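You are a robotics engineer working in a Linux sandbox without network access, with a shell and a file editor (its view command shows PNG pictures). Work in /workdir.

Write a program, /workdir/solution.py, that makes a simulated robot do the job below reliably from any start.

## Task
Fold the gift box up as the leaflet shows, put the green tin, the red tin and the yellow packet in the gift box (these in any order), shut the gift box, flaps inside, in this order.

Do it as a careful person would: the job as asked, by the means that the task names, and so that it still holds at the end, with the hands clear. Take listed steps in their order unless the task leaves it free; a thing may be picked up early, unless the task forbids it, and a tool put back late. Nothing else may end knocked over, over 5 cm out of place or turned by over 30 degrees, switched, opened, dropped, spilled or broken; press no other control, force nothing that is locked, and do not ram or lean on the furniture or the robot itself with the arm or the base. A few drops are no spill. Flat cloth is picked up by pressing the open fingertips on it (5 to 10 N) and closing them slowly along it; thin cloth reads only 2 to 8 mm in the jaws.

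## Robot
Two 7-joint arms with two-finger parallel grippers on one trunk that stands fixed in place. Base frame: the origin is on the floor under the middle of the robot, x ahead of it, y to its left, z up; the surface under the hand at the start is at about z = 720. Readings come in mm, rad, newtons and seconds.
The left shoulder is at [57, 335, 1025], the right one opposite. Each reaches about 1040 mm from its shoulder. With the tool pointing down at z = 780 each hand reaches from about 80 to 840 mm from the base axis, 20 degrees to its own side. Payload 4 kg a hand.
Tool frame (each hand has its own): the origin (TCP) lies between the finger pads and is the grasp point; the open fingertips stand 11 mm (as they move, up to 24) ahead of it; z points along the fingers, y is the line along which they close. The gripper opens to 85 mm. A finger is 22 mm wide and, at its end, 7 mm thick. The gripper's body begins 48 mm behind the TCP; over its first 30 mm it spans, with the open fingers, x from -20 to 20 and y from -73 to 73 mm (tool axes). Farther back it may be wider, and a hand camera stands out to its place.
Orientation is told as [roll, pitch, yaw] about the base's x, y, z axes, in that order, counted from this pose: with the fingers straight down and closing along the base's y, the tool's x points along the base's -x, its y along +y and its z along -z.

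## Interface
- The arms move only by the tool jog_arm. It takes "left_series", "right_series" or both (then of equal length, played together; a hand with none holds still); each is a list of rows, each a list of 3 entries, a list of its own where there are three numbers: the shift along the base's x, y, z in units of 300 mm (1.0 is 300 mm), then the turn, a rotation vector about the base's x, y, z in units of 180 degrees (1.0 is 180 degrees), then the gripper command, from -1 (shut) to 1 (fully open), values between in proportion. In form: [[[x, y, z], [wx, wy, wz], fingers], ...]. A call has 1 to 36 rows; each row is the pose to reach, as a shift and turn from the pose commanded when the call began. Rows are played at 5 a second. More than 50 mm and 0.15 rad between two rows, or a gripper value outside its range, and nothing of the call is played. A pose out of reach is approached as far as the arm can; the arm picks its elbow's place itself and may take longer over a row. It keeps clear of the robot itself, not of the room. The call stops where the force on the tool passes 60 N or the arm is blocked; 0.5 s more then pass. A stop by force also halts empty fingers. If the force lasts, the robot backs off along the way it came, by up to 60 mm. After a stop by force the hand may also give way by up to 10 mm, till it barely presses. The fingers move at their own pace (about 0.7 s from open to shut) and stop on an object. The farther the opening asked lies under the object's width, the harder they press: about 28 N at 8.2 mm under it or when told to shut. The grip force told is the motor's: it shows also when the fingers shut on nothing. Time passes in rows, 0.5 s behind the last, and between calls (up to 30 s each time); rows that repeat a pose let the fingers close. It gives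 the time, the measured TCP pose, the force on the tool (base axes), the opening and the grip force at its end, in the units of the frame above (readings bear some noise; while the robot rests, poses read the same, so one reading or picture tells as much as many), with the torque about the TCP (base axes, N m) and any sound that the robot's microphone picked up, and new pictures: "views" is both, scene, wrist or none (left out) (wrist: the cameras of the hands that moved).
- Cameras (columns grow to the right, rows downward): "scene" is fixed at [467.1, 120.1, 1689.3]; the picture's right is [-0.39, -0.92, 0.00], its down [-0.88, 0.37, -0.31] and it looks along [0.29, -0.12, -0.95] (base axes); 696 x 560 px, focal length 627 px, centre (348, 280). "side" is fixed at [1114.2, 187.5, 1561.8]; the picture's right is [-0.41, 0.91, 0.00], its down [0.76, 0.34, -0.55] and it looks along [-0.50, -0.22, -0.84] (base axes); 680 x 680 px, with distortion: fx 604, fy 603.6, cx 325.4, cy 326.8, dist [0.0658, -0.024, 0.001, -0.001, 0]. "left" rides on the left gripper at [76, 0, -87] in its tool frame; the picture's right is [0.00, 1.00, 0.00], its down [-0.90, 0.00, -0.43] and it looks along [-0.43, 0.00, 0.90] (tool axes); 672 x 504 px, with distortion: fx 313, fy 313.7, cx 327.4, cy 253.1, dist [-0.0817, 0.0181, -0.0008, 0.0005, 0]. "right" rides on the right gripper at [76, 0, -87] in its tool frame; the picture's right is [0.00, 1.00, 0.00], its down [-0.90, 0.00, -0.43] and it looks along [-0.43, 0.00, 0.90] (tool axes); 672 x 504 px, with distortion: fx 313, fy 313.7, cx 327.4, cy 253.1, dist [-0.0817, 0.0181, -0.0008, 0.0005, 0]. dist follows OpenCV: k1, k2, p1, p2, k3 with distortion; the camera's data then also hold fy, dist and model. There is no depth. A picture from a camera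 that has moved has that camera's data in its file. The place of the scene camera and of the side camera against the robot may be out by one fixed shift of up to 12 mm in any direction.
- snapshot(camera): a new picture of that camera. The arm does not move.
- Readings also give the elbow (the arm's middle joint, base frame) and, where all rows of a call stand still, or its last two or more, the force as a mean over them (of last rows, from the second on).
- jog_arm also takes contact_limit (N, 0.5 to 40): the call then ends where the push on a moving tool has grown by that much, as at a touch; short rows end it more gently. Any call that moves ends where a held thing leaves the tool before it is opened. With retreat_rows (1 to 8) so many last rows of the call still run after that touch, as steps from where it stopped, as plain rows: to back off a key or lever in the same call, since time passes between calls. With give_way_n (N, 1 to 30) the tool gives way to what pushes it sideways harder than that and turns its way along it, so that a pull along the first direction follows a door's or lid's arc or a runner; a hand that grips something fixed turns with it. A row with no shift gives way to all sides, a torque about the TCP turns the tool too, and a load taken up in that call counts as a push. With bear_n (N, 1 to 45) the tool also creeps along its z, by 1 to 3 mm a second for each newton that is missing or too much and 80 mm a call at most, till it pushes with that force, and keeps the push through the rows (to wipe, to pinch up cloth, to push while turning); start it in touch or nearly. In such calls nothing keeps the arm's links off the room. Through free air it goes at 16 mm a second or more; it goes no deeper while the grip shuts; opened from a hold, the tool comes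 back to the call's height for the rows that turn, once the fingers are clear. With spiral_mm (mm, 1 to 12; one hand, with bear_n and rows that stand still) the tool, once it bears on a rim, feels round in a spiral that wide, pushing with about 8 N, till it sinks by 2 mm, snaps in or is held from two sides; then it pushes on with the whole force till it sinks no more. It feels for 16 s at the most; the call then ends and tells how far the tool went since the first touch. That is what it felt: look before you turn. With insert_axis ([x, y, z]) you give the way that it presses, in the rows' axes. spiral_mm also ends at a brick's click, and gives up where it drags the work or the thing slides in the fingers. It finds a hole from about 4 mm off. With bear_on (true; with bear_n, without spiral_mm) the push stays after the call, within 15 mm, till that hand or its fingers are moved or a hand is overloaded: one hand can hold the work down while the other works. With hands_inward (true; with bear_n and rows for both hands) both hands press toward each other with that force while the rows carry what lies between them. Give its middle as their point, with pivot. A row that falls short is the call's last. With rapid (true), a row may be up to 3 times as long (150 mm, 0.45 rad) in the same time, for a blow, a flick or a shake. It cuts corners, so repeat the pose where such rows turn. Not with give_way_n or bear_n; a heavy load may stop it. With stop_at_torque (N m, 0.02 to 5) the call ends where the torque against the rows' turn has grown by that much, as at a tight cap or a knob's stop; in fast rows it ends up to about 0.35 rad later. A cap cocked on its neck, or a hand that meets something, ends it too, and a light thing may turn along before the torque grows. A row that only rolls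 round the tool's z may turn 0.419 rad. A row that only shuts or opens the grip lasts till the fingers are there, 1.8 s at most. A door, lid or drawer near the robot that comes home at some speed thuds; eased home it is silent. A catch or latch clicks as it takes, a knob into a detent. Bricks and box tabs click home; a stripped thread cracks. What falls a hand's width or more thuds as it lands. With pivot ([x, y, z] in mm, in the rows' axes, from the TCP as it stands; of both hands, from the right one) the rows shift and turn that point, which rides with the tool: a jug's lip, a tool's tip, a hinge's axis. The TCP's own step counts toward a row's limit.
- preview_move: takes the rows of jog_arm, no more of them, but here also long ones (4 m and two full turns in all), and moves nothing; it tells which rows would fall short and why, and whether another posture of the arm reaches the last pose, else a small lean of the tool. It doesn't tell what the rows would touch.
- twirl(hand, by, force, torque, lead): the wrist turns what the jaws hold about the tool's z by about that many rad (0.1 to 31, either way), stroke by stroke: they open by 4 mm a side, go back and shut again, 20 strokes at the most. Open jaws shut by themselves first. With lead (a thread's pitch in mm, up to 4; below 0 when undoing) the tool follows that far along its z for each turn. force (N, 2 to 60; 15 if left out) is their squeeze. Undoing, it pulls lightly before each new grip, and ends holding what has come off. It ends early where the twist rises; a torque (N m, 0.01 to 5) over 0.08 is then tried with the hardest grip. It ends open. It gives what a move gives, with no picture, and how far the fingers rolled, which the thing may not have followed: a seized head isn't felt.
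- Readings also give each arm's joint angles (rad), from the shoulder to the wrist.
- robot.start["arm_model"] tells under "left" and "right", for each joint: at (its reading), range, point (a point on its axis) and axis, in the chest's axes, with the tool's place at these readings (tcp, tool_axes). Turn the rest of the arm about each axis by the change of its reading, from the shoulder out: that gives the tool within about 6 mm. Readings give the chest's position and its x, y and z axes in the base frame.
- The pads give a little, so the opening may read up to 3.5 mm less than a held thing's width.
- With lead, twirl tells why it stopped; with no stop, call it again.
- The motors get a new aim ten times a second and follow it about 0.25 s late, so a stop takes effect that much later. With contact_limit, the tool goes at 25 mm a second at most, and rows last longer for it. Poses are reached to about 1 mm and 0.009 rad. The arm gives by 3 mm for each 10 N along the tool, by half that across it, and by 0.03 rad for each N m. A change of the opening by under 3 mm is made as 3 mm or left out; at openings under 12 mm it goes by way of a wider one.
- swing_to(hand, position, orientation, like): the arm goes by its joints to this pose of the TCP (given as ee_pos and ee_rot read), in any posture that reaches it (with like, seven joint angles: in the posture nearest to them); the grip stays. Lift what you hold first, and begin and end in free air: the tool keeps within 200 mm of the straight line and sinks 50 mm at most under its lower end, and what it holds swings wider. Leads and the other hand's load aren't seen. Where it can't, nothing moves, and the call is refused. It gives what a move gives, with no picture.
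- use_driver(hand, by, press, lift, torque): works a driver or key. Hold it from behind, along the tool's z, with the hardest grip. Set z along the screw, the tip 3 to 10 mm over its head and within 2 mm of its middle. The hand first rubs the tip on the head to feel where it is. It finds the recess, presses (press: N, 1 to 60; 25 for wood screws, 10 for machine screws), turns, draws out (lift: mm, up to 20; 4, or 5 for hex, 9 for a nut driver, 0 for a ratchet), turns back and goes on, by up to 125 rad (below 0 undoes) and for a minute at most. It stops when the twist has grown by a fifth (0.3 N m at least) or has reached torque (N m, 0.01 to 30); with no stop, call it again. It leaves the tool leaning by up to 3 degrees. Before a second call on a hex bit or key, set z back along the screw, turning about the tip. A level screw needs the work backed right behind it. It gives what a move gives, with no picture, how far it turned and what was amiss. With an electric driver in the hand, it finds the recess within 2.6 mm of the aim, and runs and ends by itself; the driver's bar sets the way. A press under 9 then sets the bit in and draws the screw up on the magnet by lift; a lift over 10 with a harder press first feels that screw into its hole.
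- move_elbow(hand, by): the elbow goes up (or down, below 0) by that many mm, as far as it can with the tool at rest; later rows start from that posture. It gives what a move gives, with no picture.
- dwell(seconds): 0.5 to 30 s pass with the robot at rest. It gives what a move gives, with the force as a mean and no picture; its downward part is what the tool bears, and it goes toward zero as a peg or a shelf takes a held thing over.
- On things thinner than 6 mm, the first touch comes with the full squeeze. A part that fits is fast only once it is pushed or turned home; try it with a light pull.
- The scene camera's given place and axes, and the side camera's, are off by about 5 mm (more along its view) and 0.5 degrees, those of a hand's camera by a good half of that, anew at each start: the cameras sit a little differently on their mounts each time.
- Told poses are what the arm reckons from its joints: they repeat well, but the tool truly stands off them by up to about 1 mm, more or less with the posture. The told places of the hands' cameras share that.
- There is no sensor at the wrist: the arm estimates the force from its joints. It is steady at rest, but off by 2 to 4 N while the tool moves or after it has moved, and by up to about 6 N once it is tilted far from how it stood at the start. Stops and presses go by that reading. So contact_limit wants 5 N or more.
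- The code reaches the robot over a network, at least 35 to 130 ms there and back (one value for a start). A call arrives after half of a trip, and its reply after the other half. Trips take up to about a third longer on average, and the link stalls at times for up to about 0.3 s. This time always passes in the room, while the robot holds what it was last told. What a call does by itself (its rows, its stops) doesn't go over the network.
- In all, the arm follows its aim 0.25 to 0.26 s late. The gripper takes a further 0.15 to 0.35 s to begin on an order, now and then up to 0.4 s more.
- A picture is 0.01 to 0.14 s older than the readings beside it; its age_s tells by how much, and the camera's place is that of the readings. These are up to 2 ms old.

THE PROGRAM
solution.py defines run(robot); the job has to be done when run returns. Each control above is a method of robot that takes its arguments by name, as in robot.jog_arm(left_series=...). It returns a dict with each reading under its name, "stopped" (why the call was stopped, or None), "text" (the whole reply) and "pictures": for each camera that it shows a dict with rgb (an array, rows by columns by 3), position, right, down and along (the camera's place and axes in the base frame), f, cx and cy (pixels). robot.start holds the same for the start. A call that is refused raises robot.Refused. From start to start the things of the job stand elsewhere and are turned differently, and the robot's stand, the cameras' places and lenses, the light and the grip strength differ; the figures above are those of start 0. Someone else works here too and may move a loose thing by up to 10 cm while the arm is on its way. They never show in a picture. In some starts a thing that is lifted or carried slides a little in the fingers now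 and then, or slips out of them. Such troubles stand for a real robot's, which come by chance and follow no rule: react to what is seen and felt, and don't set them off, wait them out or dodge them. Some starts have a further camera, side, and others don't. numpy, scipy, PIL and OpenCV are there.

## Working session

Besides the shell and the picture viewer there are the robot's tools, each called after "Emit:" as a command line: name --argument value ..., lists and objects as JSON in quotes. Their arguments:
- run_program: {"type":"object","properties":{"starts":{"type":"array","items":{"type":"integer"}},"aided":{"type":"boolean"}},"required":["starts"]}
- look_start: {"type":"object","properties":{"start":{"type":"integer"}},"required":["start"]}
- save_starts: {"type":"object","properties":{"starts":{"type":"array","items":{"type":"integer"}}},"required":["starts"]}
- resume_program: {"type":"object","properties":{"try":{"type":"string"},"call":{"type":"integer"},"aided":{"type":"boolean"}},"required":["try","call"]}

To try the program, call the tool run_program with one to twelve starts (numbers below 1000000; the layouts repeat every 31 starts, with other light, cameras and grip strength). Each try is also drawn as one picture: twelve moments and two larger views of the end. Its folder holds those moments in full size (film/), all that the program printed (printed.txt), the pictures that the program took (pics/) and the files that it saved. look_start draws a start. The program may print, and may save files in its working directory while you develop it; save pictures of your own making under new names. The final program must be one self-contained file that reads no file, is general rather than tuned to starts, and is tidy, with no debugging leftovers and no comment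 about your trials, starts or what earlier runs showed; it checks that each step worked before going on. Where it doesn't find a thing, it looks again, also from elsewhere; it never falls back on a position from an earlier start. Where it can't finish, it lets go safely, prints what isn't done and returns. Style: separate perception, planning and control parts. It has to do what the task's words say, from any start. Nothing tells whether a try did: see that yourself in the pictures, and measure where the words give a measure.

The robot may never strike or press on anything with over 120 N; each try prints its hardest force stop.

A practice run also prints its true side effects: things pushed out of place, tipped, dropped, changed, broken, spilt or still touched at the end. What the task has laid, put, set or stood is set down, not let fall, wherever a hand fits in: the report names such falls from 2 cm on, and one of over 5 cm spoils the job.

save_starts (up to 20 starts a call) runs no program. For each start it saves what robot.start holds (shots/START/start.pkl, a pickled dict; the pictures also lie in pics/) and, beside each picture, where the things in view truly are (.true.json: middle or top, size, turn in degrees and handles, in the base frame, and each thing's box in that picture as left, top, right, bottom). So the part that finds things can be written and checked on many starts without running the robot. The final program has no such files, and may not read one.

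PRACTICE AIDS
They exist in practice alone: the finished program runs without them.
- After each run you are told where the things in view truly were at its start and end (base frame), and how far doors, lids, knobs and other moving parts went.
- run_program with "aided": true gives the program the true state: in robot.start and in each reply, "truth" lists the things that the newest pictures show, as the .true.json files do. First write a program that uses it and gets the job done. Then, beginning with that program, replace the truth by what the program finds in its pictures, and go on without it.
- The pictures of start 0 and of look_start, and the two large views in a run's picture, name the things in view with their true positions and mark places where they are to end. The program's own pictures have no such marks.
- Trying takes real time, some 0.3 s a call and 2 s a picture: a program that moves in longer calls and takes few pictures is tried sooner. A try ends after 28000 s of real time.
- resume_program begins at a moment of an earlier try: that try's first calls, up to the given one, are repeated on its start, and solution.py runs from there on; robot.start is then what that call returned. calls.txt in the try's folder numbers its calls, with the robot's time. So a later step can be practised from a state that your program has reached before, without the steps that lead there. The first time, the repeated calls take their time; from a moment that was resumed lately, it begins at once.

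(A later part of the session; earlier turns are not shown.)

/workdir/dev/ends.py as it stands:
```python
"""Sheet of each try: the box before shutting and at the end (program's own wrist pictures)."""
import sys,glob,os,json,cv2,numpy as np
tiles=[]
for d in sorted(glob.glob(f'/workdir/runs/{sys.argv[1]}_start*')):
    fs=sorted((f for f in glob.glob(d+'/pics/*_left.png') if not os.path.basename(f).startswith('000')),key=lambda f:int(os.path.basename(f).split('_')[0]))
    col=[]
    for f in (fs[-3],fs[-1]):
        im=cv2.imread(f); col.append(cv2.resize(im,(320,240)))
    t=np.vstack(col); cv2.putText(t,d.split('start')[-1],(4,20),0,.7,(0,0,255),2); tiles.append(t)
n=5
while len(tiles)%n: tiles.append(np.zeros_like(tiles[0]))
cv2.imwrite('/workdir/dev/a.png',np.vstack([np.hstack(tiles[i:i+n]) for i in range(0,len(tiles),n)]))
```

Emit:
run_program --starts '[633053,259783,753800,364503,808052,701661,855113,751884,662636,538731,29774,853941]'

```text
start 633053: the program ran to its end; ended at 1463 s after 672 calls; force stops 0; side effects: none; picture: runs/060_start633053/film.png
truly, at the start (base frame, mm): gift box middle [614.0, -198.0, 721.0], turned -166.0 degrees; green tin middle [746.0, 126.0, 735.0], turned -79.0 degrees; gift box inside top [614.0, -199.0, 723.0], turned -166.0 degrees; red tin middle [653.0, 107.0, 735.0], turned -79.0 degrees; yellow packet middle [555.0, 88.0, 735.0], turned -79.0 degrees; gift box right back ear middle [529.0, -324.0, 721.0], turned to 0.0 degrees (shut 90.0, open 0.0); gift box right side middle [504.0, -225.0, 721.0], turned to -0.0 degrees (shut 90.0, open 0.0); gift box back wall middle [639.0, -298.0, 721.0], turned to -0.0 degrees (shut 90.0, open 0.0); gift box right lid wing middle [564.0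, -421.0, 721.0], turned to 0.0 degrees (shut 90.0, open 0.0); narrow parts board middle [648.0, 106.0, 723.0], turned -79.0 degrees; gift box lid middle [662.0, -393.0, 721.0], turned to 0.0 degrees (shut 90.0, open 0.0); gift box right front ear middle [479.0, -125.0, 721.0], turned to -0.0 degrees (shut 90.0, open 0.0); gift box front wall middle [588.0, -97.0, 721.0], turned to -0.0 degrees (shut 90.0, open 0.0); gift box left back ear middle [748.0, -270.0, 721.0], turned to 0.0 degrees (shut 90.0, open 0.0); gift box wall top middle [581.0, -68.0, 721.0], turned to -0.0 degrees (shut 90.0, open 0.0); gift box left side middle [723.0, -170.0, 721.0], turned to -0.0 degrees (shut 90.0, open 0.0)
truly, at the end (base frame, mm): gift box middle [537.0, -76.0, 721.0], turned -180.0 degrees; gift box wall top middle [536.0, -3.0, 774.0], turned to 93.4 degrees (shut 90.0, open 0.0); narrow parts board middle [648.0, 106.0, 723.0], turned -79.0 degrees
truly, parts that move: gift box right back ear turns from 90 (shut) to 0 (open) degrees: 0 at the start, -32 to 150.5 on the way, 89.5 at the end; gift box right side turns from 90 (shut) to 0 (open) degrees: -0 at the start, -0 to 147.8 on the way, 89.6 at the end; gift box back wall turns from 90 (shut) to 0 (open) degrees: -0 at the start, -0.7 to 90.5 on the way, 87.7 at the end; gift box right lid wing turns from 90 (shut) to 0 (open) degrees: 0 at the start, -0.1 to 165.4 on the way, 98.1 at the end; gift box lid turns from 90 (shut) to 0 (open) degrees: 0 at the start, -0.5 to 93.4 on the way, 93.4 at the end; gift box right front ear turns from 90 (shut) to 0 (open) degrees: -0 at the start, -32.1 to 150.1 on the way, 89.6 at the end; gift box front wall turns from 90 (shut) to 0 (open) degrees: -0 at the start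, -0 to 90.5 on the way, 89.5 at the end; gift box left back ear turns from 90 (shut) to 0 (open) degrees: 0 at the start, -27.9 to 150.5 on the way, 89.5 at the end
[544] While trying to put the red tin in: the red tin is not in the fingers
put the red tin in x3 [605]
cams 4

start 259783: the program ran to its end; ended at 1434 s after 653 calls; force stops 0; side effects: none; picture: runs/060_start259783/film.png
truly, at the start (base frame, mm): gift box middle [607.0, 6.0, 721.0], turned -167.0 degrees; green tin middle [852.0, 326.0, 735.0], turned -74.0 degrees; gift box inside top [607.0, 4.0, 723.0], turned -167.0 degrees; red tin middle [761.0, 300.0, 735.0], turned -74.0 degrees; yellow packet middle [665.0, 272.0, 735.0], turned -74.0 degrees; gift box right back ear middle [521.0, -120.0, 721.0], turned to 0.0 degrees (shut 90.0, open 0.0); gift box right side middle [497.0, -21.0, 721.0], turned to -0.0 degrees (shut 90.0, open 0.0); gift box back wall middle [631.0, -95.0, 721.0], turned to -0.0 degrees (shut 90.0, open 0.0); gift box right lid wing middle [555.0, -217.0, 721.0], turned to 0.0 degrees (shut 90.0, open 0.0); gift box inner wall middle [569.0, 164.0, 721.0], turned to -0.0 degrees (shut 90.0, open 0.0); gift box lid middle [654.0, -190.0, 721.0], turned to 0.0 degrees (shut 90.0, open 0.0); gift box wall top middle [576.0, 135.0, 721.0], turned to -0.0 degrees (shut 90.0, open 0.0); gift box right front ear middle [473.0, 79.0, 721.0], turned to -0.0 degrees (shut 90.0, open 0.0); gift box front wall middle [583.0, 106.0, 721.0], turned to -0.0 degrees (shut 90.0, open 0.0); gift box left back ear middle [741.0, -68.0, 721.0], turned to 0.0 degrees (shut 90.0, open 0.0); gift box left side middle [717.0, 32.0, 721.0], turned to -0.0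 degrees (shut 90.0, open 0.0)
truly, at the end (base frame, mm): gift box middle [534.0, -66.0, 721.0], turned -179.0 degrees; gift box wall top middle [533.0, 7.0, 774.0], turned to 93.7 degrees (shut 90.0, open 0.0); gift box front wall middle [533.0, 11.0, 748.0], turned to 89.5 degrees (shut 90.0, open 0.0)
truly, parts that move: gift box right back ear turns from 90 (shut) to 0 (open) degrees: 0 at the start, -46.8 to 150.5 on the way, 89.5 at the end; gift box right side turns from 90 (shut) to 0 (open) degrees: -0 at the start, -0 to 151.4 on the way, 89.9 at the end; gift box back wall turns from 90 (shut) to 0 (open) degrees: -0 at the start, -0.6 to 90.5 on the way, 87.7 at the end; gift box right lid wing turns from 90 (shut) to 0 (open) degrees: 0 at the start, -0.5 to 164.8 on the way, 98.2 at the end; gift box inner wall turns from 90 (shut) to 0 (open) degrees: -0 at the start, -0.1 to 108.7 on the way, 85.5 at the end; gift box lid turns from 90 (shut) to 0 (open) degrees: 0 at the start, -0.4 to 93.4 on the way, 93.4 at the end; gift box wall top turns from 90 (shut) to 0 (open) degrees: -0 at the start, -0 to 113.1 on the way, 93.7 at the end; gift box right front ear turns from 90 (shut) to 0 (open) degrees: -0 at the start, -46.8 to 148.9 on the way, 89.6 at the end
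cams 4

start 753800: the program ran to its end; ended at 1382 s after 580 calls; force stops 0; side effects: none; picture: runs/060_start753800/film.png
truly, at the start (base frame, mm): gift box middle [565.0, -190.0, 721.0], turned 180.0 degrees; green tin middle [533.0, 195.0, 735.0], turned 54.0 degrees; gift box inside top [565.0, -192.0, 723.0], turned 180.0 degrees; red tin middle [610.0, 140.0, 735.0], turned 54.0 degrees; yellow packet middle [691.0, 81.0, 735.0], turned 54.0 degrees; gift box right side middle [452.0, -189.0, 721.0], turned to -0.0 degrees (shut 90.0, open 0.0); gift box right back ear middle [451.0, -291.0, 721.0], turned to 0.0 degrees (shut 90.0, open 0.0); gift box back wall middle [564.0, -293.0, 721.0], turned to -0.0 degrees (shut 90.0, open 0.0); gift box right front ear middle [453.0, -86.0, 721.0], turned to -0.0 degrees (shut 90.0, open 0.0); gift box front wall middle [566.0, -87.0, 721.0], turned to -0.0 degrees (shut 90.0, open 0.0); narrow parts board middle [614.0, 137.0, 723.0], turned 54.0 degrees; gift box wall top middle [566.0, -57.0, 721.0], turned to -0.0 degrees (shut 90.0, open 0.0); gift box right lid wing middle [461.0, -394.0, 721.0], turned to 0.0 degrees (shut 90.0, open 0.0); gift box left side middle [678.0, -191.0, 721.0], turned to -0.0 degrees (shut 90.0, open 0.0); gift box lid middle [563.0, -391.0, 721.0], turned to 0.0 degrees (shut 90.0, open 0.0); gift box left back ear middle [677.0, -293.0, 721.0], turned to 0.0 degrees (shut 90.0, open 0.0)
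truly, at the end (base frame, mm): gift box middle [486.0, -84.0, 721.0], turned -180.0 degrees; green tin middle [530.0, -123.0, 732.0], turned 78.0 degrees; gift box inside top [486.0, -86.0, 723.0], turned -180.0 degrees; red tin middle [530.0, -60.0, 732.0], turned 74.0 degrees; yellow packet middle [456.0, -86.0, 732.0], turned -1.0 degrees; narrow parts board middle [614.0, 137.0, 723.0], turned 54.0 degrees; gift box wall top middle [486.0, -11.0, 774.0], turned to 94.3 degrees (shut 90.0, open 0.0); gift box right front ear middle [429.0, -11.0, 748.0], turned to 89.6 degrees (shut 90.0, open 0.0); gift box front wall middle [486.0, -7.0, 748.0], turned to 89.5 degrees (shut 90.0, open 0.0)
truly, parts that move: gift box right side turns from 90 (shut) to 0 (open) degrees: -0 at the start, -0 to 151.1 on the way, 89.8 at the end; gift box right back ear turns from 90 (shut) to 0 (open) degrees: 0 at the start, -45.5 to 151.1 on the way, 89.5 at the end; gift box back wall turns from 90 (shut) to 0 (open) degrees: -0 at the start, -1.1 to 90.5 on the way, 87.7 at the end; gift box right front ear turns from 90 (shut) to 0 (open) degrees: -0 at the start, -45.6 to 149.7 on the way, 89.6 at the end; gift box front wall turns from 90 (shut) to 0 (open) degrees: -0 at the start, -0 to 90.5 on the way, 89.5 at the end; gift box wall top turns from 90 (shut) to 0 (open) degrees: -0 at the start, -0 to 113 on the way, 94.3 at the end; gift box right lid wing turns from 90 (shut) to 0 (open) degrees: 0 at the start, -0.4 to 164.5 on the way, 98 at the end; gift box left side turns from 90 (shut) to 0 (open) degrees: -0 at the start, -0 to 148.5 on the way, 89.8 at the end
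cams 3

start 364503: the program ran to its end; ended at 1412 s after 656 calls; force stops 0; side effects: none; picture: runs/060_start364503/film.png
truly, at the start (base frame, mm): gift box middle [664.0, -76.0, 721.0], turned 144.0 degrees; green tin middle [773.0, 210.0, 735.0], turned -84.0 degrees; gift box inside top [663.0, -78.0, 723.0], turned 144.0 degrees; red tin middle [679.0, 200.0, 735.0], turned -84.0 degrees; yellow packet middle [579.0, 189.0, 735.0], turned -84.0 degrees; gift box right back ear middle [513.0, -93.0, 721.0], turned to 0.0 degrees (shut 90.0, open 0.0); gift box back wall middle [604.0, -160.0, 721.0], turned to -0.0 degrees (shut 90.0, open 0.0); gift box right lid wing middle [462.0, -182.0, 721.0], turned to 0.0 degrees (shut 90.0, open 0.0); gift box lid middle [546.0, -239.0, 721.0], turned to -0.0 degrees (shut 90.0, open 0.0); gift box right side middle [573.0, -10.0, 721.0], turned to 0.0 degrees (shut 90.0, open 0.0); gift box lid flap middle [491.0, -315.0, 721.0], turned to 0.0 degrees (shut 90.0, open 0.0); gift box left back ear middle [696.0, -226.0, 721.0], turned to 0.0 degrees (shut 90.0, open 0.0); gift box left lid wing middle [627.0, -302.0, 721.0], turned to 0.0 degrees (shut 90.0, open 0.0); gift box right front ear middle [633.0, 73.0, 721.0], turned to -0.0 degrees (shut 90.0, open 0.0); gift box left side middle [756.0, -143.0, 721.0], turned to -0.0 degrees (shut 90.0, open 0.0); gift box front wall middle [725.0, 7.0, 721.0], turned to -0.0 degrees (shut 90.0, open 0.0)
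truly, at the end (base frame, mm): gift box middle [585.0, -70.0, 721.0], turned -180.0 degrees; narrow parts board middle [674.0, 199.0, 723.0], turned -84.0 degrees
truly, parts that move: gift box right back ear turns from 90 (shut) to 0 (open) degrees: 0 at the start, -38.8 to 150.3 on the way, 89.5 at the end; gift box back wall turns from 90 (shut) to 0 (open) degrees: -0 at the start, -0.6 to 90.5 on the way, 87.7 at the end; gift box right lid wing turns from 90 (shut) to 0 (open) degrees: 0 at the start, -0.7 to 158.8 on the way, 94.4 at the end; gift box lid turns from 90 (shut) to 0 (open) degrees: -0 at the start, -0.4 to 93 on the way, 93 at the end; gift box right side turns from 90 (shut) to 0 (open) degrees: 0 at the start, 0 to 149.3 on the way, 89.6 at the end; gift box lid flap turns from 90 (shut) to 0 (open) degrees: 0 at the start, 0 to 102.3 on the way, 86.8 at the end; gift box left back ear turns from 90 (shut) to 0 (open) degrees: 0 at the start, -27.9 to 150 on the way, 89.5 at the end; gift box left lid wing turns from 90 (shut) to 0 (open) degrees: 0 at the start, 0 to 166.6 on the way, 99.2 at the end
cams 4

start 808052: the program ran to its end; ended at 1389 s after 586 calls; force stops 0; side effects: none; picture: runs/060_start808052/film.png
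truly, at the start (base frame, mm): gift box middle [502.0, -182.0, 721.0], turned 175.0 degrees; green tin middle [671.0, 138.0, 735.0], turned -73.0 degrees; gift box inside top [502.0, -184.0, 723.0], turned 175.0 degrees; red tin middle [581.0, 110.0, 735.0], turned -73.0 degrees; yellow packet middle [485.0, 81.0, 735.0], turned -73.0 degrees; narrow parts board middle [576.0, 109.0, 723.0], turned -73.0 degrees; gift box back wall middle [492.0, -285.0, 721.0], turned to -0.0 degrees (shut 90.0, open 0.0); gift box right back ear middle [380.0, -274.0, 721.0], turned to 0.0 degrees (shut 90.0, open 0.0); gift box right side middle [389.0, -172.0, 721.0], turned to -0.0 degrees (shut 90.0, open 0.0); gift box lid middle [483.0, -383.0, 721.0], turned to 0.0 degrees (shut 90.0, open 0.0); gift box left back ear middle [605.0, -295.0, 721.0], turned to 0.0 degrees (shut 90.0, open 0.0); gift box left side middle [615.0, -193.0, 721.0], turned to -0.0 degrees (shut 90.0, open 0.0); gift box inner wall middle [517.0, -21.0, 721.0], turned to -0.0 degrees (shut 90.0, open 0.0); gift box right lid wing middle [381.0, -376.0, 721.0], turned to 0.0 degrees (shut 90.0, open 0.0); gift box left lid wing middle [584.0, -396.0, 721.0], turned to 0.0 degrees (shut 90.0, open 0.0); gift box front wall middle [512.0, -80.0, 721.0], turned to -0.0 degrees (shut 90.0, open 0.0)
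truly, at the end (base frame, mm): gift box middle [486.0, -80.0, 721.0], turned -179.0 degrees; green tin middle [530.0, -118.0, 732.0], turned -56.0 degrees; gift box inside top [486.0, -81.0, 723.0], turned -179.0 degrees; red tin middle [528.0, -54.0, 732.0], turned -47.0 degrees; yellow packet middle [454.0, -81.0, 732.0], turned -179.0 degrees; narrow parts board middle [576.0, 109.0, 723.0], turned -73.0 degrees; gift box wall top middle [485.0, -6.0, 774.0], turned to 94.4 degrees (shut 90.0, open 0.0); gift box right front ear middle [428.0, -7.0, 748.0], turned to 89.6 degrees (shut 90.0, open 0.0); gift box front wall middle [485.0, -3.0, 748.0], turned to 89.5 degrees (shut 90.0, open 0.0); gift box inner wall middle [485.0, -10.0, 748.0], turned to 84.8 degrees (shut 90.0, open 0.0)
truly, parts that move: gift box back wall turns from 90 (shut) to 0 (open) degrees: -0 at the start, -1.2 to 90.5 on the way, 87.7 at the end; gift box right back ear turns from 90 (shut) to 0 (open) degrees: 0 at the start, -38.3 to 149.8 on the way, 89.5 at the end; gift box right side turns from 90 (shut) to 0 (open) degrees: -0 at the start, -0 to 149.2 on the way, 89.8 at the end; gift box lid turns from 90 (shut) to 0 (open) degrees: 0 at the start, -0.4 to 93.4 on the way, 93.4 at the end; gift box left back ear turns from 90 (shut) to 0 (open) degrees: 0 at the start, -45.5 to 149.9 on the way, 89.5 at the end; gift box left side turns from 90 (shut) to 0 (open) degrees: -0 at the start, -0 to 151.1 on the way, 90.2 at the end; gift box inner wall turns from 90 (shut) to 0 (open) degrees: -0 at the start, -0.1 to 108.9 on the way, 84.8 at the end; gift box right lid wing turns from 90 (shut) to 0 (open) degrees: 0 at the start, 0 to 165.2 on the way, 98.2 at the end
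cams 3

start 701661: the program ran to its end; ended at 1469 s after 624 calls; force stops 0; side effects: none; picture: runs/060_start701661/film.png
truly, at the start (base frame, mm): gift box middle [609.0, -257.0, 721.0], turned -156.0 degrees; green tin middle [539.0, 143.0, 735.0], turned 73.0 degrees; gift box inside top [610.0, -258.0, 723.0], turned -156.0 degrees; red tin middle [630.0, 116.0, 735.0], turned 73.0 degrees; yellow packet middle [726.0, 87.0, 735.0], turned 73.0 degrees; gift box right side middle [506.0, -303.0, 721.0], turned to -0.0 degrees (shut 90.0, open 0.0); gift box back wall middle [651.0, -351.0, 721.0], turned to -0.0 degrees (shut 90.0, open 0.0); gift box front wall middle [567.0, -162.0, 721.0], turned to -0.0 degrees (shut 90.0, open 0.0); gift box right back ear middle [548.0, -396.0, 721.0], turned to 0.0 degrees (shut 90.0, open 0.0); gift box right front ear middle [464.0, -209.0, 721.0], turned to -0.0 degrees (shut 90.0, open 0.0); gift box wall top middle [555.0, -135.0, 721.0], turned to -0.0 degrees (shut 90.0, open 0.0); gift box left side middle [713.0, -210.0, 721.0], turned to -0.0 degrees (shut 90.0, open 0.0); gift box inner wall middle [543.0, -108.0, 721.0], turned to 0.0 degrees (shut 90.0, open 0.0); gift box left back ear middle [754.0, -304.0, 721.0], turned to 0.0 degrees (shut 90.0, open 0.0); gift box left front ear middle [671.0, -117.0, 721.0], turned to -0.0 degrees (shut 90.0, open 0.0); narrow parts board middle [635.0, 114.0, 723.0], turned 73.0 degrees
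truly, at the end (base frame, mm): gift box middle [533.0, -78.0, 721.0], turned -179.0 degrees; green tin middle [577.0, -117.0, 732.0], turned 94.0 degrees; gift box inside top [533.0, -79.0, 723.0], turned -179.0 degrees; red tin middle [575.0, -54.0, 732.0], turned 97.0 degrees; yellow packet middle [503.0, -81.0, 732.0], turned 1.0 degrees; narrow parts board middle [635.0, 114.0, 723.0], turned 73.0 degrees; gift box right front ear middle [475.0, -5.0, 748.0], turned to 89.6 degrees (shut 90.0, open 0.0); gift box wall top middle [532.0, -4.0, 774.0], turned to 93.5 degrees (shut 90.0, open 0.0)
truly, parts that move: gift box right side turns from 90 (shut) to 0 (open) degrees: -0 at the start, -0 to 148.3 on the way, 89.7 at the end; gift box back wall turns from 90 (shut) to 0 (open) degrees: -0 at the start, -1.3 to 90.5 on the way, 87.7 at the end; gift box front wall turns from 90 (shut) to 0 (open) degrees: -0 at the start, -0 to 90.5 on the way, 89.5 at the end; gift box right back ear turns from 90 (shut) to 0 (open) degrees: 0 at the start, -34.2 to 150.2 on the way, 89.5 at the end; gift box right front ear turns from 90 (shut) to 0 (open) degrees: -0 at the start, -34.3 to 149.9 on the way, 89.6 at the end; gift box wall top turns from 90 (shut) to 0 (open) degrees: -0 at the start, -0 to 114.7 on the way, 93.5 at the end; gift box left side turns from 90 (shut) to 0 (open) degrees: -0 at the start, -0 to 146.8 on the way, 89.7 at the end; gift box inner wall turns from 90 (shut) to 0 (open) degrees: 0 at the start, 0 to 108.7 on the way, 85.7 at the end
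[535] While trying to put the yellow packet in: the yellow packet is not where it was
put the yellow packet in x3 [588]
cams 3

start 855113: the program ran to its end; ended at 1412 s after 585 calls; force stops 0; side effects: none; picture: runs/060_start855113/film.png
truly, at the start (base frame, mm): gift box middle [556.0, -78.0, 721.0], turned -148.0 degrees; green tin middle [776.0, 227.0, 735.0], turned -127.0 degrees; gift box inside top [557.0, -80.0, 723.0], turned -148.0 degrees; red tin middle [700.0, 284.0, 735.0], turned -127.0 degrees; yellow packet middle [620.0, 345.0, 735.0], turned -127.0 degrees; gift box right side middle [460.0, -138.0, 721.0], turned to -0.0 degrees (shut 90.0, open 0.0); gift box back wall middle [611.0, -166.0, 721.0], turned to -0.0 degrees (shut 90.0, open 0.0); gift box front wall middle [502.0, 10.0, 721.0], turned to -0.0 degrees (shut 90.0, open 0.0); gift box right back ear middle [514.0, -225.0, 721.0], turned to 0.0 degrees (shut 90.0, open 0.0); gift box right front ear middle [406.0, -50.0, 721.0], turned to -0.0 degrees (shut 90.0, open 0.0); gift box wall top middle [486.0, 35.0, 721.0], turned to -0.0 degrees (shut 90.0, open 0.0); gift box left side middle [653.0, -19.0, 721.0], turned to -0.0 degrees (shut 90.0, open 0.0); gift box left back ear middle [706.0, -106.0, 721.0], turned to 0.0 degrees (shut 90.0, open 0.0); gift box inner wall middle [471.0, 60.0, 721.0], turned to -0.0 degrees (shut 90.0, open 0.0); gift box left front ear middle [598.0, 69.0, 721.0], turned to -0.0 degrees (shut 90.0, open 0.0); gift box lid middle [662.0, -249.0, 721.0], turned to 0.0 degrees (shut 90.0, open 0.0)
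truly, at the end (base frame, mm): gift box middle [485.0, -67.0, 721.0], turned -180.0 degrees; green tin middle [529.0, -107.0, 732.0], turned -119.0 degrees; gift box inside top [485.0, -68.0, 723.0], turned -180.0 degrees; red tin middle [528.0, -44.0, 732.0], turned -122.0 degrees; yellow packet middle [456.0, -69.0, 732.0], turned -180.0 degrees; narrow parts board middle [696.0, 287.0, 723.0], turned -127.0 degrees; gift box wall top middle [485.0, 7.0, 774.0], turned to 94.1 degrees (shut 90.0, open 0.0); gift box right front ear middle [428.0, 7.0, 748.0], turned to 89.6 degrees (shut 90.0, open 0.0); gift box front wall middle [485.0, 10.0, 748.0], turned to 89.5 degrees (shut 90.0, open 0.0); gift box inner wall middle [485.0, 3.0, 748.0], turned to 85.1 degrees (shut 90.0, open 0.0); gift box lid flap middle [485.0, -1.0, 750.0], turned to 86.6 degrees (shut 90.0, open 0.0)
truly, parts that move: gift box right side turns from 90 (shut) to 0 (open) degrees: -0 at the start, -0 to 152.3 on the way, 89.8 at the end; gift box back wall turns from 90 (shut) to 0 (open) degrees: -0 at the start, -1.8 to 90.5 on the way, 87.7 at the end; gift box front wall turns from 90 (shut) to 0 (open) degrees: -0 at the start, -0 to 90.4 on the way, 89.5 at the end; gift box right back ear turns from 90 (shut) to 0 (open) degrees: 0 at the start, -50.2 to 149.9 on the way, 89.5 at the end; gift box right front ear turns from 90 (shut) to 0 (open) degrees: -0 at the start, -50.3 to 149.3 on the way, 89.6 at the end; gift box wall top turns from 90 (shut) to 0 (open) degrees: -0 at the start, -0 to 115 on the way, 94.1 at the end; gift box left side turns from 90 (shut) to 0 (open) degrees: -0 at the start, -0 to 148 on the way, 89.8 at the end; gift box left back ear turns from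 90 (shut) to 0 (open) degrees: 0 at the start, -33.1 to 150.1 on the way, 89.5 at the end
cams 3

start 751884: the program ran to its end; ended at 1485 s after 679 calls; force stops 0; side effects: none; picture: runs/060_start751884/film.png
truly, at the start (base frame, mm): gift box middle [636.0, -270.0, 721.0], turned 142.0 degrees; green tin middle [773.0, 86.0, 735.0], turned -92.0 degrees; gift box inside top [635.0, -272.0, 723.0], turned 142.0 degrees; red tin middle [678.0, 90.0, 735.0], turned -92.0 degrees; yellow packet middle [578.0, 94.0, 735.0], turned -92.0 degrees; narrow parts board middle [673.0, 90.0, 723.0], turned -92.0 degrees; gift box right back ear middle [484.0, -282.0, 721.0], turned to 0.0 degrees (shut 90.0, open 0.0); gift box right side middle [547.0, -201.0, 721.0], turned to 0.0 degrees (shut 90.0, open 0.0); gift box right lid wing middle [430.0, -369.0, 721.0], turned to -0.0 degrees (shut 90.0, open 0.0); gift box back wall middle [573.0, -352.0, 721.0], turned to -0.0 degrees (shut 90.0, open 0.0); gift box right front ear middle [610.0, -120.0, 721.0], turned to -0.0 degrees (shut 90.0, open 0.0); gift box lid middle [513.0, -429.0, 721.0], turned to -0.0 degrees (shut 90.0, open 0.0); gift box front wall middle [700.0, -189.0, 721.0], turned to -0.0 degrees (shut 90.0, open 0.0); gift box lid flap middle [456.0, -503.0, 721.0], turned to 0.0 degrees (shut 90.0, open 0.0); gift box left back ear middle [663.0, -421.0, 721.0], turned to 0.0 degrees (shut 90.0, open 0.0); gift box wall top middle [718.0, -165.0, 721.0], turned to -0.0 degrees (shut 90.0, open 0.0)
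truly, at the end (base frame, mm): gift box middle [584.0, -78.0, 721.0], turned 180.0 degrees
truly, parts that move: gift box right back ear turns from 90 (shut) to 0 (open) degrees: 0 at the start, -36.4 to 151.6 on the way, 89.5 at the end; gift box right side turns from 90 (shut) to 0 (open) degrees: 0 at the start, 0 to 148.8 on the way, 89.8 at the end; gift box right lid wing turns from 90 (shut) to 0 (open) degrees: -0 at the start, -0.6 to 158.6 on the way, 94.5 at the end; gift box back wall turns from 90 (shut) to 0 (open) degrees: -0 at the start, -0.7 to 90.5 on the way, 87.7 at the end; gift box right front ear turns from 90 (shut) to 0 (open) degrees: -0 at the start, -36.5 to 148.8 on the way, 89.6 at the end; gift box lid turns from 90 (shut) to 0 (open) degrees: -0 at the start, -0.4 to 93.2 on the way, 93.2 at the end; gift box front wall turns from 90 (shut) to 0 (open) degrees: -0 at the start, -0 to 90.5 on the way, 89.5 at the end; gift box lid flap turns from 90 (shut) to 0 (open) degrees: 0 at the start, 0 to 108.6 on the way, 86.6 at the end
[601] While trying to put the yellow packet in: the yellow packet is not in the fingers
put the yellow packet in x2 [639]
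cams 4

start 662636: the program ran to its end; ended at 1418 s after 602 calls; force stops 0; side effects: none; picture: runs/060_start662636/film.png
truly, at the start (base frame, mm): gift box middle [610.0, -29.0, 721.0], turned 150.0 degrees; green tin middle [581.0, 243.0, 735.0], turned 92.0 degrees; gift box inside top [609.0, -31.0, 723.0], turned 150.0 degrees; red tin middle [676.0, 247.0, 735.0], turned 92.0 degrees; yellow packet middle [776.0, 251.0, 735.0], turned 92.0 degrees; gift box lid middle [511.0, -205.0, 721.0], turned to -0.0 degrees (shut 90.0, open 0.0); gift box back wall middle [559.0, -119.0, 721.0], turned to -0.0 degrees (shut 90.0, open 0.0); gift box right lid wing middle [420.0, -157.0, 721.0], turned to 0.0 degrees (shut 90.0, open 0.0); gift box right back ear middle [461.0, -63.0, 721.0], turned to 0.0 degrees (shut 90.0, open 0.0); gift box left lid wing middle [598.0, -258.0, 721.0], turned to 0.0 degrees (shut 90.0, open 0.0); gift box lid flap middle [465.0, -286.0, 721.0], turned to 0.0 degrees (shut 90.0, open 0.0); gift box left back ear middle [658.0, -174.0, 721.0], turned to 0.0 degrees (shut 90.0, open 0.0); gift box right side middle [512.0, 26.0, 721.0], turned to -0.0 degrees (shut 90.0, open 0.0); gift box left side middle [709.0, -85.0, 721.0], turned to -0.0 degrees (shut 90.0, open 0.0); narrow parts board middle [681.0, 247.0, 723.0], turned 92.0 degrees; gift box front wall middle [661.0, 60.0, 721.0], turned to -0.0 degrees (shut 90.0, open 0.0)
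truly, at the end (base frame, mm): gift box middle [535.0, -67.0, 721.0], turned 180.0 degrees; green tin middle [578.0, -108.0, 732.0], turned 100.0 degrees; gift box inside top [535.0, -69.0, 723.0], turned 180.0 degrees; red tin middle [579.0, -45.0, 732.0], turned 95.0 degrees; yellow packet middle [505.0, -70.0, 732.0], turned -1.0 degrees; narrow parts board middle [681.0, 247.0, 723.0], turned 92.0 degrees; gift box right front ear middle [478.0, 6.0, 748.0], turned to 89.6 degrees (shut 90.0, open 0.0); gift box wall top middle [535.0, 6.0, 774.0], turned to 94.4 degrees (shut 90.0, open 0.0); gift box front wall middle [535.0, 9.0, 748.0], turned to 89.5 degrees (shut 90.0, open 0.0)
truly, parts that move: gift box lid turns from 90 (shut) to 0 (open) degrees: -0 at the start, -0.4 to 92.9 on the way, 92.9 at the end; gift box back wall turns from 90 (shut) to 0 (open) degrees: -0 at the start, -1.3 to 90.5 on the way, 87.7 at the end; gift box right lid wing turns from 90 (shut) to 0 (open) degrees: 0 at the start, -0.3 to 163.9 on the way, 97.5 at the end; gift box right back ear turns from 90 (shut) to 0 (open) degrees: 0 at the start, -37.7 to 150.3 on the way, 89.5 at the end; gift box left lid wing turns from 90 (shut) to 0 (open) degrees: 0 at the start, 0 to 160.4 on the way, 95.5 at the end; gift box lid flap turns from 90 (shut) to 0 (open) degrees: 0 at the start, 0 to 108.1 on the way, 86.8 at the end; gift box left back ear turns from 90 (shut) to 0 (open) degrees: 0 at the start, -27.9 to 149.1 on the way, 89.5 at the end; gift box right side turns from 90 (shut) to 0 (open) degrees: -0 at the start, -0 to 149.1 on the way, 89.7 at the end
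put the yellow packet in x2 [566]
cams 3

start 538731: the program ran to its end; ended at 1375 s after 588 calls; force stops 0; side effects: none; picture: runs/060_start538731/film.png
truly, at the start (base frame, mm): gift box middle [626.0, -162.0, 721.0], turned 179.0 degrees; green tin middle [716.0, 78.0, 735.0], turned -97.0 degrees; gift box inside top [626.0, -163.0, 723.0], turned 179.0 degrees; red tin middle [622.0, 89.0, 735.0], turned -97.0 degrees; yellow packet middle [522.0, 101.0, 735.0], turned -97.0 degrees; gift box right side middle [513.0, -160.0, 721.0], turned to -0.0 degrees (shut 90.0, open 0.0); gift box right back ear middle [511.0, -262.0, 721.0], turned to 0.0 degrees (shut 90.0, open 0.0); narrow parts board middle [617.0, 90.0, 723.0], turned -97.0 degrees; gift box back wall middle [624.0, -265.0, 721.0], turned to -0.0 degrees (shut 90.0, open 0.0); gift box right front ear middle [515.0, -57.0, 721.0], turned to -0.0 degrees (shut 90.0, open 0.0); gift box right lid wing middle [521.0, -364.0, 721.0], turned to 0.0 degrees (shut 90.0, open 0.0); gift box lid middle [623.0, -363.0, 721.0], turned to 0.0 degrees (shut 90.0, open 0.0); gift box front wall middle [628.0, -58.0, 721.0], turned to -0.0 degrees (shut 90.0, open 0.0); gift box inner wall middle [629.0, 1.0, 721.0], turned to -0.0 degrees (shut 90.0, open 0.0); gift box wall top middle [628.0, -29.0, 721.0], turned to -0.0 degrees (shut 90.0, open 0.0); gift box left side middle [739.0, -163.0, 721.0], turned to -0.0 degrees (shut 90.0, open 0.0)
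truly, at the end (base frame, mm): gift box middle [534.0, -82.0, 721.0], turned -180.0 degrees; green tin middle [577.0, -121.0, 732.0], turned -79.0 degrees; gift box inside top [534.0, -83.0, 723.0], turned -180.0 degrees; red tin middle [576.0, -57.0, 732.0], turned -75.0 degrees; yellow packet middle [502.0, -84.0, 732.0], turned -179.0 degrees; narrow parts board middle [617.0, 90.0, 723.0], turned -97.0 degrees; gift box right front ear middle [476.0, -9.0, 748.0], turned to 89.6 degrees (shut 90.0, open 0.0); gift box wall top middle [533.0, -8.0, 774.0], turned to 94.4 degrees (shut 90.0, open 0.0)
truly, parts that move: gift box right side turns from 90 (shut) to 0 (open) degrees: -0 at the start, -0 to 149.6 on the way, 89.8 at the end; gift box right back ear turns from 90 (shut) to 0 (open) degrees: 0 at the start, -39.7 to 151.4 on the way, 89.5 at the end; gift box back wall turns from 90 (shut) to 0 (open) degrees: -0 at the start, -1.4 to 90.5 on the way, 87.7 at the end; gift box right front ear turns from 90 (shut) to 0 (open) degrees: -0 at the start, -39.7 to 150.5 on the way, 89.6 at the end; gift box right lid wing turns from 90 (shut) to 0 (open) degrees: 0 at the start, -0.9 to 164.4 on the way, 97.9 at the end; gift box lid turns from 90 (shut) to 0 (open) degrees: 0 at the start, -0.5 to 93.3 on the way, 93.3 at the end; gift box front wall turns from 90 (shut) to 0 (open) degrees: -0 at the start, -0 to 90.5 on the way, 89.5 at the end; gift box inner wall turns from 90 (shut) to 0 (open) degrees: -0 at the start, -0.1 to 109.3 on the way, 84.8 at the end
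cams 3

start 29774: the program ran to its end; ended at 1360 s after 582 calls; force stops 0; side effects: none; picture: runs/060_start29774/film.png
truly, at the start (base frame, mm): gift box middle [603.0, -38.0, 721.0], turned 179.0 degrees; green tin middle [857.0, 224.0, 735.0], turned -103.0 degrees; gift box inside top [603.0, -39.0, 723.0], turned 179.0 degrees; red tin middle [764.0, 246.0, 735.0], turned -103.0 degrees; yellow packet middle [667.0, 269.0, 735.0], turned -103.0 degrees; gift box right side middle [490.0, -35.0, 721.0], turned to -0.0 degrees (shut 90.0, open 0.0); gift box right back ear middle [488.0, -137.0, 721.0], turned to 0.0 degrees (shut 90.0, open 0.0); gift box right front ear middle [493.0, 68.0, 721.0], turned to -0.0 degrees (shut 90.0, open 0.0); gift box back wall middle [600.0, -141.0, 721.0], turned to -0.0 degrees (shut 90.0, open 0.0); gift box front wall middle [606.0, 65.0, 721.0], turned to -0.0 degrees (shut 90.0, open 0.0); gift box right lid wing middle [496.0, -240.0, 721.0], turned to 0.0 degrees (shut 90.0, open 0.0); gift box wall top middle [606.0, 95.0, 721.0], turned to -0.0 degrees (shut 90.0, open 0.0); gift box inner wall middle [607.0, 125.0, 721.0], turned to -0.0 degrees (shut 90.0, open 0.0); gift box lid middle [598.0, -239.0, 721.0], turned to 0.0 degrees (shut 90.0, open 0.0); gift box left side middle [716.0, -41.0, 721.0], turned to -0.0 degrees (shut 90.0, open 0.0); gift box left back ear middle [713.0, -143.0, 721.0], turned to 0.0 degrees (shut 90.0, open 0.0)
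truly, at the end (base frame, mm): gift box middle [533.0, -67.0, 721.0], turned -180.0 degrees; green tin middle [577.0, -107.0, 732.0], turned -98.0 degrees; gift box inside top [533.0, -69.0, 723.0], turned -180.0 degrees; red tin middle [576.0, -42.0, 732.0], turned -97.0 degrees; yellow packet middle [503.0, -70.0, 732.0], turned -180.0 degrees; gift box right front ear middle [475.0, 6.0, 748.0], turned to 89.6 degrees (shut 90.0, open 0.0); gift box wall top middle [532.0, 7.0, 774.0], turned to 94.4 degrees (shut 90.0, open 0.0); gift box front wall middle [532.0, 10.0, 748.0], turned to 89.5 degrees (shut 90.0, open 0.0)
truly, parts that move: gift box right side turns from 90 (shut) to 0 (open) degrees: -0 at the start, -0 to 150.6 on the way, 90.2 at the end; gift box right back ear turns from 90 (shut) to 0 (open) degrees: 0 at the start, -43.8 to 151.2 on the way, 89.5 at the end; gift box right front ear turns from 90 (shut) to 0 (open) degrees: -0 at the start, -43.9 to 150.2 on the way, 89.6 at the end; gift box back wall turns from 90 (shut) to 0 (open) degrees: -0 at the start, -2 to 90.5 on the way, 87.7 at the end; gift box front wall turns from 90 (shut) to 0 (open) degrees: -0 at the start, -0 to 90.5 on the way, 89.5 at the end; gift box right lid wing turns from 90 (shut) to 0 (open) degrees: 0 at the start, -0.5 to 165 on the way, 98.3 at the end; gift box wall top turns from 90 (shut) to 0 (open) degrees: -0 at the start, -0 to 113.6 on the way, 94.4 at the end; gift box inner wall turns from 90 (shut) to 0 (open) degrees: -0 at the start, -0.1 to 109 on the way, 84.8 at the end
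cams 3

start 853941: the program ran to its end; ended at 1432 s after 584 calls; force stops 0; side effects: none; picture: runs/060_start853941/film.png
truly, at the start (base frame, mm): gift box middle [590.0, -144.0, 721.0], turned -153.0 degrees; green tin middle [794.0, 195.0, 735.0], turned -72.0 degrees; gift box inside top [590.0, -146.0, 723.0], turned -153.0 degrees; red tin middle [704.0, 165.0, 735.0], turned -72.0 degrees; yellow packet middle [609.0, 133.0, 735.0], turned -72.0 degrees; gift box right side middle [489.0, -196.0, 721.0], turned to -0.0 degrees (shut 90.0, open 0.0); gift box right back ear middle [536.0, -287.0, 721.0], turned to 0.0 degrees (shut 90.0, open 0.0); gift box right front ear middle [442.0, -104.0, 721.0], turned to -0.0 degrees (shut 90.0, open 0.0); gift box back wall middle [637.0, -236.0, 721.0], turned to -0.0 degrees (shut 90.0, open 0.0); gift box front wall middle [543.0, -52.0, 721.0], turned to -0.0 degrees (shut 90.0, open 0.0); gift box wall top middle [529.0, -26.0, 721.0], turned to -0.0 degrees (shut 90.0, open 0.0); gift box inner wall middle [516.0, 1.0, 721.0], turned to -0.0 degrees (shut 90.0, open 0.0); gift box right lid wing middle [592.0, -373.0, 721.0], turned to 0.0 degrees (shut 90.0, open 0.0); gift box left side middle [690.0, -93.0, 721.0], turned to -0.0 degrees (shut 90.0, open 0.0); gift box lid middle [681.0, -323.0, 721.0], turned to 0.0 degrees (shut 90.0, open 0.0); gift box left back ear middle [737.0, -184.0, 721.0], turned to 0.0 degrees (shut 90.0, open 0.0)
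truly, at the end (base frame, mm): gift box middle [486.0, -67.0, 721.0], turned -180.0 degrees; green tin middle [530.0, -105.0, 732.0], turned -58.0 degrees; gift box inside top [486.0, -69.0, 723.0], turned -180.0 degrees; red tin middle [529.0, -42.0, 732.0], turned -54.0 degrees; yellow packet middle [454.0, -69.0, 732.0], turned -179.0 degrees; gift box wall top middle [486.0, 6.0, 774.0], turned to 93.9 degrees (shut 90.0, open 0.0); gift box right front ear middle [428.0, 6.0, 748.0], turned to 89.6 degrees (shut 90.0, open 0.0); gift box front wall middle [486.0, 9.0, 748.0], turned to 89.5 degrees (shut 90.0, open 0.0); gift box inner wall middle [486.0, 2.0, 748.0], turned to 85.3 degrees (shut 90.0, open 0.0); gift box lid flap middle [486.0, -2.0, 750.0], turned to 86.6 degrees (shut 90.0, open 0.0)
truly, parts that move: gift box right side turns from 90 (shut) to 0 (open) degrees: -0 at the start, -0 to 146.7 on the way, 89.7 at the end; gift box right back ear turns from 90 (shut) to 0 (open) degrees: 0 at the start, -27.9 to 151.3 on the way, 89.5 at the end; gift box right front ear turns from 90 (shut) to 0 (open) degrees: -0 at the start, -27.9 to 147.8 on the way, 89.6 at the end; gift box back wall turns from 90 (shut) to 0 (open) degrees: -0 at the start, -0.9 to 90.5 on the way, 87.7 at the end; gift box front wall turns from 90 (shut) to 0 (open) degrees: -0 at the start, -0 to 90.2 on the way, 89.5 at the end; gift box wall top turns from 90 (shut) to 0 (open) degrees: -0 at the start, -0 to 112.6 on the way, 93.9 at the end; gift box inner wall turns from 90 (shut) to 0 (open) degrees: -0 at the start, -0.1 to 108.8 on the way, 85.3 at the end; gift box right lid wing turns from 90 (shut) to 0 (open) degrees: 0 at the start, -0.1 to 164.9 on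 the way, 98.3 at the end
cams 3
```

```bash
cd /workdir && cat solution.py && wc -l final.py && export OMP_NUM_THREADS=1 && python dev/ends.py 060 && ls runs | tail -15
```

```text
import sys; sys.path.insert(0,'/workdir/dev')
from watch import run
2015 final.py
059_start136
059_start140
059_start141
060_start259783
060_start29774
060_start364503
060_start538731
060_start633053
060_start662636
060_start701661
060_start751884
060_start753800
060_start808052
060_start853941
060_start855113
```

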